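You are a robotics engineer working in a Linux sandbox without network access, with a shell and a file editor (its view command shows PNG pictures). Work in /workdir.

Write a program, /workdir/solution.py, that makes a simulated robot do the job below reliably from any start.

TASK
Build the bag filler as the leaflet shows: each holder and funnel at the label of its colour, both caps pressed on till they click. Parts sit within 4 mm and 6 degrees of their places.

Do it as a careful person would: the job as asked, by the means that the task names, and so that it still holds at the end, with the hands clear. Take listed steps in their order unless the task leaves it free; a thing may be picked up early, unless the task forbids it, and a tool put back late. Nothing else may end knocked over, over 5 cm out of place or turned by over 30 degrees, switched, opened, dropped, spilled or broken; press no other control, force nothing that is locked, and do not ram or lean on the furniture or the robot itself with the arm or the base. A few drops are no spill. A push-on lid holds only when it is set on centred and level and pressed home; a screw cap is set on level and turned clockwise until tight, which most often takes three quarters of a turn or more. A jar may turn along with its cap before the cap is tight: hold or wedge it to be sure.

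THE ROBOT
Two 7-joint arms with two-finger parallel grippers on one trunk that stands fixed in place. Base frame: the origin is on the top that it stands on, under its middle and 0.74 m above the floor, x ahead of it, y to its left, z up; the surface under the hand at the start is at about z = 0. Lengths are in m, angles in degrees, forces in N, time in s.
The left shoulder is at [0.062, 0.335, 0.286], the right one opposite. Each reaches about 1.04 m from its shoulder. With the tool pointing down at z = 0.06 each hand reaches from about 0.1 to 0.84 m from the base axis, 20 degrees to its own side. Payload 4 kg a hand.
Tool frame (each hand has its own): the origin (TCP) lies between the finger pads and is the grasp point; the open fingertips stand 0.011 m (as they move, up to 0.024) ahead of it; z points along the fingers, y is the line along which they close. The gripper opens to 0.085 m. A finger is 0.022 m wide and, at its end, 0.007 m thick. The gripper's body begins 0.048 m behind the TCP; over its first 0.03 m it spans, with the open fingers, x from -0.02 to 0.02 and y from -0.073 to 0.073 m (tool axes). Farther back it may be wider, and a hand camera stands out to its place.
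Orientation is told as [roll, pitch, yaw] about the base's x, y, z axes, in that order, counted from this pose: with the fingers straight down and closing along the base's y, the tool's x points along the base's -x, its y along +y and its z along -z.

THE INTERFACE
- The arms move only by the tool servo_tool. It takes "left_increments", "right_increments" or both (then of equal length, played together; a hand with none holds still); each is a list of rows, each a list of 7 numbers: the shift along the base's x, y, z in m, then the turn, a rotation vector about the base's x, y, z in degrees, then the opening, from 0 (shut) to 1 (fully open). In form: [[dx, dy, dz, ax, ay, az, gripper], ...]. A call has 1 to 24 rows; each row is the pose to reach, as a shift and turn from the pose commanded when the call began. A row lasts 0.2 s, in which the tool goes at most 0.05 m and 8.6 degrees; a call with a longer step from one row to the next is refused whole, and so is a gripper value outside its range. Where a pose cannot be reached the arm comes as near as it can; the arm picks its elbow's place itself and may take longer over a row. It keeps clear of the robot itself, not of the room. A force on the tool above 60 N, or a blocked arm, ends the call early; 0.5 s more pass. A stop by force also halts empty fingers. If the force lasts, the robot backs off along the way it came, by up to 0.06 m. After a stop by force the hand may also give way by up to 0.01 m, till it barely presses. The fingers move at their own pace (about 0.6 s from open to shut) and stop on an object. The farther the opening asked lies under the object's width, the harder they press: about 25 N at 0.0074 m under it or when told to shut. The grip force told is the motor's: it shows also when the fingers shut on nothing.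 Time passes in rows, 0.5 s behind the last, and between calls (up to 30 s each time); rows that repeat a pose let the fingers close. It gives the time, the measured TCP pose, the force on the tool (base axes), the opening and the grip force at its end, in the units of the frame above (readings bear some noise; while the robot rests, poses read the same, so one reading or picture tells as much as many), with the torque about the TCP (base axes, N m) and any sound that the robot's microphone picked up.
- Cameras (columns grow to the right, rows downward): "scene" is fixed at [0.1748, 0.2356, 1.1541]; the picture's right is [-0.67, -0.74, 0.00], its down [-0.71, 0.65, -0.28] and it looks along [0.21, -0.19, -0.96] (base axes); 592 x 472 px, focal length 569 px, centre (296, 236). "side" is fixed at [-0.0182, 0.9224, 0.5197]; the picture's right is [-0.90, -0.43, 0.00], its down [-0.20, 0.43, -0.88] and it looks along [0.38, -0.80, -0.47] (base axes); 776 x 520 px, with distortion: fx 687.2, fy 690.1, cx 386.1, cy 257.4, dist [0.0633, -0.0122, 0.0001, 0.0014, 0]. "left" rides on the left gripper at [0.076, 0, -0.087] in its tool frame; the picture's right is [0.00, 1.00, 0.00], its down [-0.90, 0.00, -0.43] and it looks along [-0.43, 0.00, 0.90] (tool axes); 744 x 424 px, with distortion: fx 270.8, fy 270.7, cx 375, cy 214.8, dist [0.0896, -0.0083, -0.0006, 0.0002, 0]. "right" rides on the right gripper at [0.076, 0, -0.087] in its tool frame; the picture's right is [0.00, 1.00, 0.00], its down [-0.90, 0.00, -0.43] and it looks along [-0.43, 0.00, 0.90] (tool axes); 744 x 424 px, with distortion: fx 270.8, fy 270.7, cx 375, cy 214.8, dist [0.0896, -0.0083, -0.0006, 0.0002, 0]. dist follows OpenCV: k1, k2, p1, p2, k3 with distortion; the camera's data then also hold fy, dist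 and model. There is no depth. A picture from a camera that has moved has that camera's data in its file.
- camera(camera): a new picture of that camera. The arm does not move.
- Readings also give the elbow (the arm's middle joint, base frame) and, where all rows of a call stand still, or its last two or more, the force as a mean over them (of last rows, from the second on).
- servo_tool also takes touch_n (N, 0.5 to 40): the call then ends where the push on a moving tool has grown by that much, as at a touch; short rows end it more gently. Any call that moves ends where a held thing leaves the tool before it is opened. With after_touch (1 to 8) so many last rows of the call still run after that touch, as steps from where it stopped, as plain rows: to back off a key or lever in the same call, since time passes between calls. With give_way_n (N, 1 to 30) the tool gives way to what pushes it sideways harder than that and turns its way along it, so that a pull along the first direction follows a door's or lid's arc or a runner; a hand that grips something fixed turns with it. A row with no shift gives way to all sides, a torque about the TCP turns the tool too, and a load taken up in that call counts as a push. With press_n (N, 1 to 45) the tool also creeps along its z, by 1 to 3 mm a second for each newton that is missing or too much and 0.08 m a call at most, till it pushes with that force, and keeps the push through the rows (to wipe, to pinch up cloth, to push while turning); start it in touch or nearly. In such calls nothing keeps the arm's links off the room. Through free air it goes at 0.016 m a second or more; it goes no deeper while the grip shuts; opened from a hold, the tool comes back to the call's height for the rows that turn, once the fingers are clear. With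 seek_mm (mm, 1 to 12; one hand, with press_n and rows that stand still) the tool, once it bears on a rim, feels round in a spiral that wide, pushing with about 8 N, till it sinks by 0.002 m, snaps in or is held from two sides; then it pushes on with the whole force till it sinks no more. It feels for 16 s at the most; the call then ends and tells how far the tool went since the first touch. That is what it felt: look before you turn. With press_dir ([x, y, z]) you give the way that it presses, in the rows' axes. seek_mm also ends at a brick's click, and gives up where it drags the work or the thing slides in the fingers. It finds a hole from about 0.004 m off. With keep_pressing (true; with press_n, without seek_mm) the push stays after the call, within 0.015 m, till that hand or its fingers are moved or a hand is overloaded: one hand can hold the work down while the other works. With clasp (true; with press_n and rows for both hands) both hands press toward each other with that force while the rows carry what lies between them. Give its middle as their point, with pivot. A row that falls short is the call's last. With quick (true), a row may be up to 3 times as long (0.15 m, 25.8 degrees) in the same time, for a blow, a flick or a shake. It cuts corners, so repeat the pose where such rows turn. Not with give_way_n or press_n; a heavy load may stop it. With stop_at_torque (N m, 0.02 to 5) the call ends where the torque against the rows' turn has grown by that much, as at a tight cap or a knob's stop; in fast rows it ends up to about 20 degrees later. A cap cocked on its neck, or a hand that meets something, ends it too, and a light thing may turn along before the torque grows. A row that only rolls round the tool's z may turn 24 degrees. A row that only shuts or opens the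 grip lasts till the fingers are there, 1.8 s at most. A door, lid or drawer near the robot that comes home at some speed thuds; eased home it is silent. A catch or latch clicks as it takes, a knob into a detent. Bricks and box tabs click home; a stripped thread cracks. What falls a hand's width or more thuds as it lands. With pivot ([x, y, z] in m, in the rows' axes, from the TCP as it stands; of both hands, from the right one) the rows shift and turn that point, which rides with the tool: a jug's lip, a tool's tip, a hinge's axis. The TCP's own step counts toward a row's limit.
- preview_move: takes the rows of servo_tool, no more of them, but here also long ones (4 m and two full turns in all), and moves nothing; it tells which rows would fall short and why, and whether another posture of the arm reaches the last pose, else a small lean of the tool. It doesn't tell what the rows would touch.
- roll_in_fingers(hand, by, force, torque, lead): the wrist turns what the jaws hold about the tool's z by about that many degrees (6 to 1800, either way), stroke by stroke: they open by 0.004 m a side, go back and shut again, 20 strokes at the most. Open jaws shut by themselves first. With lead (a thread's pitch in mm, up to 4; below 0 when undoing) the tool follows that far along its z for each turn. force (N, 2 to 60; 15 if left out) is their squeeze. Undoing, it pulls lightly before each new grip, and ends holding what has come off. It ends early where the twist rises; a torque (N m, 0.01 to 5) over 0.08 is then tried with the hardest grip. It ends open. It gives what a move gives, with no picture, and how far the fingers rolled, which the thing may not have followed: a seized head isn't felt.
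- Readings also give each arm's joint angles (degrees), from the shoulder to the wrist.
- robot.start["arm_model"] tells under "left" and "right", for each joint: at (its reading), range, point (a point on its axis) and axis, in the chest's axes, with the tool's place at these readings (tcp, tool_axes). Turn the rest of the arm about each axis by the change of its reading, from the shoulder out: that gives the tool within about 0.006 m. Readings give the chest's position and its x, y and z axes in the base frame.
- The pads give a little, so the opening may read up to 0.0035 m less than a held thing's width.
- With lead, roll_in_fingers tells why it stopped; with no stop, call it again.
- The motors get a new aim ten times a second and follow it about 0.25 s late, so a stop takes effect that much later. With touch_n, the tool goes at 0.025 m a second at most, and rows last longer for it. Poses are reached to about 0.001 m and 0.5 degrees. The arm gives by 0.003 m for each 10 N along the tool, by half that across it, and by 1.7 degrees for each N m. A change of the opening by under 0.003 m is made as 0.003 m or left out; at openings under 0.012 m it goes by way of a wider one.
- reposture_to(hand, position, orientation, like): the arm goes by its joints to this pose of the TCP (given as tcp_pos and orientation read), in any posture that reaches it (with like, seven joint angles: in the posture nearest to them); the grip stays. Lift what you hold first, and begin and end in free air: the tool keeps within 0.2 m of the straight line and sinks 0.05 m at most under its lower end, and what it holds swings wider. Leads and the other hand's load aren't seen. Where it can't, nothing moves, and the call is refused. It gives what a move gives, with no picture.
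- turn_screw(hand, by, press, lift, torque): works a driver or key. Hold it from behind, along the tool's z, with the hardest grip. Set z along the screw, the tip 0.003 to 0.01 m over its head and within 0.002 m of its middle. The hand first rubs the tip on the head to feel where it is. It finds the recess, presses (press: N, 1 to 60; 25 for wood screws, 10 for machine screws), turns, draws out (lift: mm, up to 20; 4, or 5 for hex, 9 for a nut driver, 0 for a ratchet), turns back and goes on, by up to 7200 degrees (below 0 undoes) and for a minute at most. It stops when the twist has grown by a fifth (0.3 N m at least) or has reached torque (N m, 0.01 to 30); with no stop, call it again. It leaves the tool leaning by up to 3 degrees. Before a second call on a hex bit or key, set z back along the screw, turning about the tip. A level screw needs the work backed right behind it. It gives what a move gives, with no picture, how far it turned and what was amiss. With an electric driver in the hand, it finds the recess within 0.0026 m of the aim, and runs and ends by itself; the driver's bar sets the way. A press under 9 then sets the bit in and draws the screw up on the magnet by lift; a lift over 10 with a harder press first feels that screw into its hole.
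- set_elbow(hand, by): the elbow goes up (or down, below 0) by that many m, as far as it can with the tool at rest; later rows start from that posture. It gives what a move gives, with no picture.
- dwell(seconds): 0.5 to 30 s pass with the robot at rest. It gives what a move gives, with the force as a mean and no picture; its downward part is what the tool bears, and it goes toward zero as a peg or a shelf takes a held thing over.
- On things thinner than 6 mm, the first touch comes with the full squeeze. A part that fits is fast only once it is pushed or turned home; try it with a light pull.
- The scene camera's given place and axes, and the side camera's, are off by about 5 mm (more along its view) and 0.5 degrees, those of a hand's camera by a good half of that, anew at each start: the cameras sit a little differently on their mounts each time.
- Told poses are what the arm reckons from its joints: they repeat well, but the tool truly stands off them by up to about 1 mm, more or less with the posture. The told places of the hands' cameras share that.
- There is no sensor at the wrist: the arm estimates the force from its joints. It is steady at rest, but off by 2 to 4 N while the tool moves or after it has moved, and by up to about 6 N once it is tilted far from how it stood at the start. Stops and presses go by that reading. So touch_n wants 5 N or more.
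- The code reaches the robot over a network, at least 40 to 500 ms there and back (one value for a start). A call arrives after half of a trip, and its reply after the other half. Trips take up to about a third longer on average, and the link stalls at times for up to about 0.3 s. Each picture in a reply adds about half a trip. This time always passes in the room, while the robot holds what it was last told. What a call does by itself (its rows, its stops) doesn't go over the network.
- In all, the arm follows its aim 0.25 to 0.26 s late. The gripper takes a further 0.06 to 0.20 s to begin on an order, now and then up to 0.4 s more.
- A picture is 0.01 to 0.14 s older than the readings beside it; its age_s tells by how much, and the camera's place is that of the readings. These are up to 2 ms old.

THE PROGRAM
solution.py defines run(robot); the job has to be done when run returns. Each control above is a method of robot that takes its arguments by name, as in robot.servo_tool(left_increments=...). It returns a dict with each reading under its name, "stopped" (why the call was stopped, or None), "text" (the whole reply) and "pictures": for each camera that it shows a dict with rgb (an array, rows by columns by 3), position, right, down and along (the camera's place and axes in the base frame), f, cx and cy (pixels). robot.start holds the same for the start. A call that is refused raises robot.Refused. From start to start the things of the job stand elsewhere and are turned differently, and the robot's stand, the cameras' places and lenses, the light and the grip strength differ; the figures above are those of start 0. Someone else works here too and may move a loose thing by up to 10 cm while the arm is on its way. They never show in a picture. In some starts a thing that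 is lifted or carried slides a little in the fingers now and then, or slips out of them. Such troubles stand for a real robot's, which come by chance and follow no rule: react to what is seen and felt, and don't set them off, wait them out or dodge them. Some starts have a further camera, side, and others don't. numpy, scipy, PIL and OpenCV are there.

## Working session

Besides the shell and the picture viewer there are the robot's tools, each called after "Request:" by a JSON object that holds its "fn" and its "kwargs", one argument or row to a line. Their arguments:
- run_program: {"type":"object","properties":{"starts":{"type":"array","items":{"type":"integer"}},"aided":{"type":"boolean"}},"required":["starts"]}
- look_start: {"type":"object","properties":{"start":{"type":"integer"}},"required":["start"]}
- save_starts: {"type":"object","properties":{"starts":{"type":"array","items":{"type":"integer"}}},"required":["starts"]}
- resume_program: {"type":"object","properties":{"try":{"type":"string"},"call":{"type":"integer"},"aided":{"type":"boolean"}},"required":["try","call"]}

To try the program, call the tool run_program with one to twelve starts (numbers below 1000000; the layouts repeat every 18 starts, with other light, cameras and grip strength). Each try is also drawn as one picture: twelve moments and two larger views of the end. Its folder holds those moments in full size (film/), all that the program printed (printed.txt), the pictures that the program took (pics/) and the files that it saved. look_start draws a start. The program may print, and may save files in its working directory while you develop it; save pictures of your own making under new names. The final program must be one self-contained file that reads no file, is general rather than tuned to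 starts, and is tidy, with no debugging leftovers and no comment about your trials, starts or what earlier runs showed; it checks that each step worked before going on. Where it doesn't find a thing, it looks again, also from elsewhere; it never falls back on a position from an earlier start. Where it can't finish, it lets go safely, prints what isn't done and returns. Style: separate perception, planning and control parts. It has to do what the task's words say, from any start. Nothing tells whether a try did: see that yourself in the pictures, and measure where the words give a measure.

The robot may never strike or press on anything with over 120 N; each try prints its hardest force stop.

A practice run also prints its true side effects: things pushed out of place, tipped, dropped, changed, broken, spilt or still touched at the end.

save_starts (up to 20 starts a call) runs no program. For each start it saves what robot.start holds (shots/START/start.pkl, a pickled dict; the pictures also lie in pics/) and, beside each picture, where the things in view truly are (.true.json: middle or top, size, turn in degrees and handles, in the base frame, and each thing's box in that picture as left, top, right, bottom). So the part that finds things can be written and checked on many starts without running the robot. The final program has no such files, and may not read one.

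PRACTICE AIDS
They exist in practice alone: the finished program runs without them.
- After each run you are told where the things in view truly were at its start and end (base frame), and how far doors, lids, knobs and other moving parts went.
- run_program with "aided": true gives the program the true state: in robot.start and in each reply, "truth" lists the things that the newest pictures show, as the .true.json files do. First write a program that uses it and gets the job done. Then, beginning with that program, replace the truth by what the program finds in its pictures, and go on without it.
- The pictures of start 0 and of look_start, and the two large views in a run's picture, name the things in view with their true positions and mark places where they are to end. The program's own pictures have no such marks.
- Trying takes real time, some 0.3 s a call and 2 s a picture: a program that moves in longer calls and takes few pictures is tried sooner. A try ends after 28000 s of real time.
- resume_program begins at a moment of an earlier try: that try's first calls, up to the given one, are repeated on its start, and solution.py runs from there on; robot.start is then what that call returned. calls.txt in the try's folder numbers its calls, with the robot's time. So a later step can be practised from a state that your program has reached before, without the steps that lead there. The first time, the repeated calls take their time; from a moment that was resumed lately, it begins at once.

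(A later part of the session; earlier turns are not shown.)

```bash
cd /workdir && cat src/40_kin.py src/60_hand.py
```

```text
# ======================================================================================================
# Planning: the arm's kinematics and its room
# ======================================================================================================

HANDS = ("left", "right")
TOOL_DOWN = np.diag([-1.0, 1.0, -1.0, 1.0])
CAMERA_MOUNT = frame(Y, unit(np.array([-0.903, 0, -0.429])), unit(np.array([-0.429, 0, 0.903])), (0.076, 0, -0.087))
FULL_OPENING = 0.085
UPPER_ARM, FOREARM, WRIST_TO_TCP = 0.4208, 0.3143, 0.3095
JOINT_LOW = np.array([-172, -123, -172, 10, -172, 5, -172])
JOINT_HIGH = np.array([172, 123, 172, 144, 172, 115, 172])
JOINT_RESERVE = np.array([6, 4, 6, 1.5, 6, 4, 6])
SWIVELS = (-75, -55, -40, -25, 0, 25, 40, 55, 75)


def fingertip_lead(opening):
    """How far the fingertips stand ahead of the TCP: the fingers swing on links as they close."""
    return np.sqrt(0.0575 ** 2 - (opening / 2 - 0.0057) ** 2) - 0.0328


def finger_spheres(opening):
    """The pads of both fingers as rows of x, y, z and radius in the tool frame."""
    tip, inner = fingertip_lead(opening), opening / 2
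    return np.array([(x, side * (inner + radius), tip - back, radius)
                     for side in (-1, 1)
                     for back, radius in ((0.003, 0.0037), (0.011, 0.0045), (0.02, 0.0055), (0.031, 0.007))
                     for x in (radius - 0.0115, 0, 0.0115 - radius)])


def hand_spheres(opening):
    """The gripper behind its pads, with the wrist and the cameras."""
    tip, inner = fingertip_lead(opening), opening / 2
    knuckle = 0.063 - 0.012 * (1 - opening / FULL_OPENING)
    links = [(inner + 0.009, tip - 0.045, 0.012), (inner + 0.022, tip - 0.052, 0.011),
             ((inner + 0.022 + knuckle) / 2, tip - 0.073, 0.012), (knuckle, tip - 0.094, 0.013),
             (inner / 2 + 0.011, tip / 2 - 0.063, 0.013), (0.035, -0.085, 0.018)]
    rows = [(x, side * y, z, radius) for y, z, radius in links for side in (-1, 1) for x in (-0.007, 0.007)]
    rows += [(0, 0, -0.087, 0.024), (0, 0, -0.11, 0.043), (0, 0, -0.145, 0.048), (0, 0, -0.185, 0.048),
             (0, 0, -0.225, 0.046), (0, 0, -0.265, 0.046),
             (0.082, 0, -0.098, 0.023), (0.052, 0, -0.112, 0.015), (-0.038, 0, -0.103, 0.022),
             (0.057, -0.027, -0.158, 0.026), (0.057, 0, -0.158, 0.026), (0.057, 0.027, -0.158, 0.026)]
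    return np.array(rows)


def gripper_spheres(opening):
    return np.vstack([finger_spheres(opening), hand_spheres(opening)])


def spheres_at(poses, spheres):
    """The spheres' middles for each of the poses."""
    return spheres[:, :3] @ poses[:, :3, :3].transpose(0, 2, 1) + poses[:, None, :3, 3]


def sphere_gaps(solids, poses, spheres):
    """For each pose, the least gap between the spheres and the solids."""
    return (distance_to(solids, spheres_at(np.asarray(poses), spheres)) - spheres[:, 3]).min(1)


class Kinematics:
    """One arm. Postures are rows of seven joint angles, as the robot reads them."""

    LINK_RADII = np.array([0.052, 0.052, 0.052, 0.055, 0.055, 0.05, 0.046, 0.045, 0.045, 0.045])

    def __init__(self, hand):
        side = 1 if hand == "left" else -1
        self.shoulder = np.array([0.06, 0.33 * side, 0.2859])
        self.signs = np.array([-side, 1, side, 1, side, 1, side])
        self.offsets = [self.shoulder, 0 * X, 0.0118 * side * Y, UPPER_ARM * Z, -0.0128 * side * Y,
                        FOREARM * Z, -0.0003 * side * Y]
        self.column = cylinder(0.05, (0, 0.33), *self.shoulder[:2])

    def chain(self, postures):
        """Tool poses, and a point on and the direction of each joint's axis."""
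        angles = np.radians(np.atleast_2d(postures) * self.signs)
        count = len(angles)
        axes, place = np.tile(np.eye(3), (count, 1, 1)), np.zeros((count, 3))
        points, directions = np.zeros((2, count, 7, 3))
        for joint, offset in enumerate(self.offsets):
            about, first, second = (1, 2, 0) if joint % 2 else (2, 0, 1)
            place = place + axes @ offset
            points[:, joint], directions[:, joint] = place, axes[:, :, about] * self.signs[joint]
            cos, sin = np.cos(angles[:, joint, None]), np.sin(angles[:, joint, None])
            a, b = axes[:, :, first].copy(), axes[:, :, second].copy()
            axes[:, :, first], axes[:, :, second] = cos * a + sin * b, cos * b - sin * a
        tools = np.tile(np.eye(4), (count, 1, 1))
        tools[:, :3, :3] = axes * [-1, -1, 1]
        tools[:, :3, 3] = place + WRIST_TO_TCP * axes[:, :, 2]
        return tools, points, directions

    def tool(self, posture):
        return self.chain(posture)[0][0]

    def links(self, postures):
        """Tool poses, and the middles of the spheres that cover the arm from the shoulder to the wrist."""
        tools, points, directions = self.chain(postures)
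        shoulder, elbow, wrist = points[:, 1], points[:, 3], points[:, 5]
        spheres = [shoulder + share * (elbow - shoulder) for share in (0.25, 0.5, 0.75)]
        spheres += [elbow + side * directions[:, 3] for side in (-0.022, 0.022)]
        spheres += [elbow + share * (wrist - elbow) for share in (0.25, 0.5, 0.75)]
        spheres += [wrist + side * directions[:, 5] for side in (-0.015, 0.015)]
        return tools, np.stack(spheres, 1)

    def follow(self, postures, goal, steps=6):
        """Where the arm ends when it takes the tool straight to the goal with the least joint motion."""
        postures = np.array(np.atleast_2d(postures), float)
        for left in list(range(steps, 0, -1)) + [1, 1, 1]:
            tools, points, directions = self.chain(postures)
            miss = np.hstack([goal[..., :3, 3] - tools[:, :3, 3], Rotation.from_matrix(
                goal[..., :3, :3] @ tools[:, :3, :3].transpose(0, 2, 1)).as_rotvec()])
            jacobian = np.concatenate([np.cross(directions, tools[:, None, :3, 3] - points), directions], 2)
            weights = np.linalg.solve(jacobian.transpose(0, 2, 1) @ jacobian + 1e-5 * np.eye(6), miss[..., None])
            postures += np.degrees(np.clip(jacobian @ weights / left, -0.5, 0.5))[..., 0]
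        return postures, (np.linalg.norm(miss, axis=1) < 0.001) & in_range(postures)

    def track(self, posture, poses):
        """The postures in which the arm takes the tool through closely spaced poses, as far as it gets."""
        postures = []
        for pose in poses:
            posture, good = self.follow(posture, pose, steps=1)
            if not good[0]:
                break
            postures.append(posture[0])
        return np.reshape(postures, (-1, 7))

    def postures(self, goal, swivels=SWIVELS):
        """Postures within the joints' ranges that put the tool at the goal, for some swivels of the elbow."""
        to_wrist = goal[:3, 3] - WRIST_TO_TCP * goal[:3, 2] - self.shoulder
        span = np.linalg.norm(to_wrist)
        if not 0.23 < span < 0.735:
            return np.zeros((0, 7))
        bend = np.arccos((span ** 2 - UPPER_ARM ** 2 - FOREARM ** 2) / (2 * UPPER_ARM * FOREARM))
        along = (span ** 2 + UPPER_ARM ** 2 - FOREARM ** 2) / (2 * span)
        aside = unit(np.cross(Z, to_wrist))
        above = np.cross(to_wrist / span, aside)
        guesses = []
        for swivel in np.radians(swivels):
            elbow = along * to_wrist / span + np.sqrt(UPPER_ARM ** 2 - along ** 2) * (
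                np.cos(swivel) * above + np.sin(swivel) * aside)
            upper, fore = unit(elbow), unit(to_wrist - elbow)
            hinge = unit(np.cross(upper, fore))
            shoulder = np.column_stack([np.cross(hinge, upper), hinge, upper])
            wrist = np.array([np.cross(hinge, fore), hinge, fore]) @ goal[:3, :3] * [-1, -1, 1]
            guesses += [np.r_[self._ball_angles(shoulder, flip), bend, self._ball_angles(wrist, 1)] for flip in (1, -1)]
        postures, good = self.follow(np.degrees(guesses) * self.signs, goal, steps=1)
        return postures[good & in_range(postures, JOINT_RESERVE)]

    def aimed(self, postures, directions):
        """The postures with their wrists bent so that the tool points along the directions."""
        straight = self.chain(postures * [1, 1, 1, 1, 0, 0, 0])[0][:, :3, :3] * [-1, -1, 1]
        x, y, z = np.einsum("nij,ni->jn", straight, unit(directions))
        wrists = np.degrees(np.column_stack([np.arctan2(y, x), np.arccos(np.clip(z, -1, 1))])) * self.signs[4:6]
        return np.hstack([postures[:, :4], wrists, postures[:, 6:]])

    @staticmethod
    def _ball_angles(axes, flip):
        return (np.arctan2(flip * axes[1, 2], flip * axes[0, 2]), flip * np.arccos(np.clip(axes[2, 2], -1, 1)),
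                np.arctan2(flip * axes[2, 1], -flip * axes[2, 0]))

    def solids(self, posture):
        """The whole arm as an obstacle."""
        tools, middles = self.links(posture)
        hand = gripper_spheres(FULL_OPENING)
        hand = hand[(hand[:, 3] > 0.02) | (hand[:, 0] == 0)]
        balls = list(zip(middles[0], self.LINK_RADII + 0.015)) + list(zip(carry(tools[0], hand[:, :3]), hand[:, 3] + 0.02))
        return [self.column] + [Solid(shift(*middle), (radius,) * 3, radius) for middle, radius in balls]


class Space:
    """What one arm, with the spheres that ride on its tool, has to keep clear of."""

    LINK_GAP, LEAST_LINK_GAP = 0.022, 0.006

    def __init__(self, arm, solids, riders, gap=0.018):
        self.arm, self.solids, self.riders, self.gap = arm, solids, riders, gap

    def link_gaps(self, postures):
        return (distance_to(self.solids, self.arm.links(postures)[1]) - self.arm.LINK_RADII).min(1)

    def gaps(self, postures):
        """For each posture, the least gap of the links and the least gap of what rides on the tool."""
        tools, middles = self.arm.links(postures)
        points = np.hstack([middles, spheres_at(tools, self.riders)])
        outside = distance_to(self.solids, points) - np.r_[self.arm.LINK_RADII, self.riders[:, 3]]
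        links, riders = np.split(outside, [middles.shape[1]], axis=1)
        points = points[:, middles.shape[1]:]
        own = distance_to([self.arm.column], points)
        for sphere in range(3):
            own = np.minimum(own, np.linalg.norm(points - middles[:, sphere, None], axis=2) - 0.06)
        return links.min(1), np.minimum(riders, own - self.riders[:, 3]).min(1)

    def clear_along(self, postures):
        """Whether a run of postures is free. Near an end that is tight it may be as tight as that end."""
        gone = np.r_[0, np.cumsum(np.abs(np.diff(postures, axis=0)).max(1))]
        for gaps, wanted in zip(self.gaps(postures), (self.LINK_GAP, self.gap)):
            allowed = np.minimum(gaps[0] + 0.0003 * gone, gaps[-1] + 0.0003 * (gone[-1] - gone)) - 0.002
            if (gaps < np.minimum(wanted, allowed)).any():
                return False
        return True

    def passable(self, start, end):
        return all(self.clear_along(joint_line(start, end, spacing)) for spacing in (10.0, 2.0))

    def lead_on(self, postures, onward, gap):
        """Which of the postures let the tool go on through the onward poses, the links clear by gap."""
        good = self.link_gaps(postures) > gap
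        for pose in onward:
            postures, reached = self.arm.follow(postures, pose)
            good &= reached & (self.link_gaps(postures) > gap)
        return good

    def postures(self, goal, onward=()):
        postures = self.arm.postures(goal)
        return postures[self.lead_on(postures, onward, self.LINK_GAP)] if len(postures) else postures

    def route(self, start, goal, onward=(), seed=0):
        """Closely spaced postures from start to a goal pose or a goal posture; None if none are found."""
        if np.ndim(goal) == 1:
            ends = np.array([goal], float)
        else:
            line = pose_line(self.arm.tool(start), goal, 0.015, 3.0)
            run = self.arm.track(start, line)
            if len(run) == len(line) and self.lead_on(run[-1:], onward, self.LINK_GAP * 0.7)[0] \
                    and self.clear_along(np.vstack([start, run])):
                return run
            ends = self.postures(goal, onward)
        if not len(ends):
            return None
        corners = self._search(start, ends, np.random.default_rng(seed))
        return corners and np.vstack([joint_line(a, b, 3.0)[1:] for a, b in itertools.pairwise(corners)])

    def _search(self, start, ends, chance):
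        """The corners of a short free path through a net of postures, whose strands are checked as needed."""
        nearest = ends[np.argmin(joint_travel(ends, start))]
        if self.passable(start, nearest):
            return [start, nearest]
        nodes = np.vstack([start, ends, self._samples(start, ends, chance)])
        lengths = joint_travel(nodes[:, None], nodes[None]) + 5
        near = lengths <= np.quantile(lengths, 0.12, axis=1)
        net, checked = np.where(near | near.T, lengths, 0), set()
        for _ in range(400):
            totals, before = dijkstra(csr_matrix(net), indices=0, return_predecessors=True)
            path = [1 + np.argmin(totals[1:1 + len(ends)])]
            if np.isinf(totals[path[0]]):
                return None
            while path[-1]:
                path.append(before[path[-1]])
            blocked = [(a, b) for a, b in itertools.pairwise(path)
                       if (a, b) not in checked and not self.passable(nodes[a], nodes[b])]
            if not blocked:
                return self._shortened(list(nodes[path[::-1]]))
            checked.update(itertools.pairwise(path))
            for a, b in blocked:
                net[a, b] = net[b, a] = 0
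        return None

    def _samples(self, start, ends, chance, count=3000):
        """Free postures scattered between start and ends, the tool pointing much as it does there."""
        ends = ends[chance.choice(len(ends), count, p=softmax(-joint_travel(ends, start) / 80))]
        shares, spreads = chance.uniform(size=(count, 1)), chance.uniform(4, 45, (count, 1))
        postures = start + shares * (ends - start) + spreads * chance.normal(size=(count, 7)) * [1, 1, 1, 0.6, 0, 0, 0.3]
        aims = (1 - shares) * self.arm.tool(start)[:3, 2] + shares * self.arm.chain(ends)[0][:, :3, 2]
        postures = self.arm.aimed(postures, aims + 0.15 * chance.normal(size=(count, 3)))
        postures = postures[in_range(postures, 2 * JOINT_RESERVE)]
        postures = postures[self.link_gaps(postures) > self.LINK_GAP + 0.005]
        return postures[self._free(postures)][:350]

    def _free(self, postures):
        links, riders = self.gaps(postures)
        return (links > self.LINK_GAP) & (riders > self.gap)

    def _shortened(self, corners):
        for _ in range(3):
            index = 1
            while index < len(corners) - 1:
                before, here, after = corners[index - 1:index + 2]
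                if self.passable(before, after):
                    del corners[index]
                    continue
                nearer = (before + 3 * here + after) / 5
                if self._free(nearer)[0] and self.passable(before, nearer) and self.passable(nearer, after):
                    corners[index] = nearer
                index += 1
        return corners

    def safe_drift(self, posture, route):
        """How many of the route's tool poses the arm can run through while it picks its elbow itself."""
        run = self.arm.track(posture, self.arm.chain(route)[0])
        if not len(run):
            return 0
        planned = route[:len(run)]
        floor = np.minimum(self.link_gaps(planned) - 0.004, 2 * self.LEAST_LINK_GAP)
        good = (self.link_gaps(run) > floor) & (np.abs(run - planned).max(1) < 32)
        return len(run) if good.all() else int(np.argmin(good))


def in_range(postures, reserve=0):
    return ((postures > JOINT_LOW + reserve) & (postures < JOINT_HIGH - reserve)).all(-1)


def joint_travel(a, b):
    return np.linalg.norm((a - b) * [1, 1, 1, 1, 0.7, 0.7, 0.5], axis=-1)


def joint_line(start, end, spacing):
    return np.linspace(start, end, int(np.abs(end - start).max() / spacing) + 2)


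def pose_line(start, end, metres, degrees):
    """Poses after start, up to end, in equal steps no longer than given."""
    step = step_between(start, end)
    count = int(max(np.linalg.norm(step[:3]) / metres, np.degrees(np.linalg.norm(step[3:])) / degrees)) + 1
    return [nudged(start, step * (index + 1) / count) for index in range(count)]


# ======================================================================================================
# Control: one hand
# ======================================================================================================

class Setback(Exception):
    """A step did not work out; the job looks again and goes on from what it then sees."""


class Link:
    """The robot, and its newest readings."""

    def __init__(self, robot):
        self.robot, self.readings = robot, robot.start

    def call(self, control, **arguments):
        self.readings = getattr(self.robot, control)(**arguments)
        return self.readings


class Hand:
    ROW_METRES, ROW_DEGREES, MOST_ROWS = 0.036, 6.5, 23

    def __init__(self, link, name):
        self.link, self.name, self.arm = link, name, Kinematics(name)
        self.asked_opening = FULL_OPENING
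        self.lost_load = False

    def read(self, what):
        return self.link.readings[f"{self.name}_{what}"]

    @property
    def pose(self):
        pose = shift(*self.read("tcp_pos"))
        pose[:3, :3] = Rotation.from_euler("xyz", self.read("orientation"), degrees=True).as_matrix()
        return pose @ TOOL_DOWN

    @property
    def posture(self):
        return np.array(self.read("joint angles"))

    @property
    def opening(self):
        return self.read("grip_width")

    def is_at(self, goal, metres=0.004, degrees=2.0):
        miss = step_between(self.pose, goal)
        return np.linalg.norm(miss[:3]) < metres and np.degrees(np.linalg.norm(miss[3:])) < degrees

    def _note(self, reply):
        stopped = reply["stopped"] or ""
        self.lost_load |= "left the tool" in stopped
        return stopped

    def servo(self, steps, **options):
        """Plays rows given as steps from the commanded pose; gives the reason of a stop, or ''."""
        grip = float(np.clip(self.asked_opening / FULL_OPENING, 0, 1))
        rows = [[*map(float, step[:3]), *map(float, np.degrees(step[3:])), grip] for step in steps]
        return self._note(self.link.call("servo_tool", **{f"{self.name}_increments": rows}, **options))

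    def glide(self, poses, **options):
        """Takes the tool through the poses, one row each."""
        for first in range(0, len(poses), self.MOST_ROWS):
            start, piece = self.pose, list(poses[first:first + self.MOST_ROWS])
            stopped = self.servo([step_between(start, pose) for pose in piece + piece[-1:]], **options)
            if stopped:
                return stopped
        return ""

    def move(self, goal, row=0.02, **options):
        """Takes the tool straight to the goal."""
        return self.glide(pose_line(self.pose, goal, row, 4.0), **options)

    def settle_at(self, goal):
        """Takes the tool to a near goal, as exactly as the arm can."""
        for _ in range(3):
            if self.is_at(goal, 0.0004, 0.25):
                break
            if self.move(goal):
                raise Setback(f"the {self.name} hand was stopped on its way")

    def set_opening(self, opening):
        self.asked_opening = opening
        self.servo([np.zeros(6)] * 2)

    def reposture(self, posture):
        goal = self.arm.tool(posture)
        angles = Rotation.from_matrix((goal @ TOOL_DOWN)[:3, :3]).as_euler("xyz", degrees=True)
        try:
            return self._note(self.link.call("reposture_to", hand=self.name, position=goal[:3, 3].tolist(),
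                                             orientation=angles.tolist(), like=posture.tolist()))
        except self.link.robot.Refused as refusal:
            return str(refusal)

    def _rows_along(self, route):
        """The tool poses of a route, thinned out to what the arm covers in one row each."""
        rows, last = [], self.pose
        poses = [pose for a, b in itertools.pairwise([last, *self.arm.chain(route)[0]])
                 for pose in pose_line(a, b, self.ROW_METRES / 2, self.ROW_DEGREES / 2)]
        for pose, following in zip(poses, poses[1:] + [None]):
            step = None if following is None else step_between(last, following)
            if step is None or np.linalg.norm(step[:3]) > self.ROW_METRES \
                    or np.degrees(np.linalg.norm(step[3:])) > self.ROW_DEGREES:
                rows.append(pose)
                last = pose
        return rows

    def _run(self, space, route, arrived):
        """Runs a route, putting the elbow back on it where it has drifted. False where the arm was stopped."""
        done = 0
        while done < len(route):
            count = space.safe_drift(self.posture, route[done:])
            if count:
                done += count
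                if self.glide(self._rows_along(route[done - count:done])):
                    return False
            else:
                ahead = range(min(done + 10, len(route)), done, -1)
                done = next((end for end in ahead if space.passable(self.posture, route[end - 1])), done + 1)
            drifted = np.abs(self.posture - route[done - 1]).max() > 6 and not (done == len(route) and arrived())
            if (drifted or not count) and self.reposture(route[done - 1]):
                return False
        return True

    def travel(self, space, goal, onward=()):
        """Goes to a pose (or a posture) through free air, ending so that the onward poses can be reached."""
        def arrived():
            if np.ndim(goal) == 1:
                return np.abs(self.arm.links(self.posture)[1] - self.arm.links(goal)[1]).max() < 0.04
            return self.is_at(goal) and space.lead_on(self.posture, onward, space.LEAST_LINK_GAP)[0]

        for attempt in range(4):
            if arrived():
                return True
            route = space.route(self.posture, goal, onward, seed=attempt)
            if route is None:
                return False
            self._run(space, route, arrived)
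            if self.lost_load:
                raise Setback(f"what the {self.name} hand carried has slipped out")
        return arrived()
```

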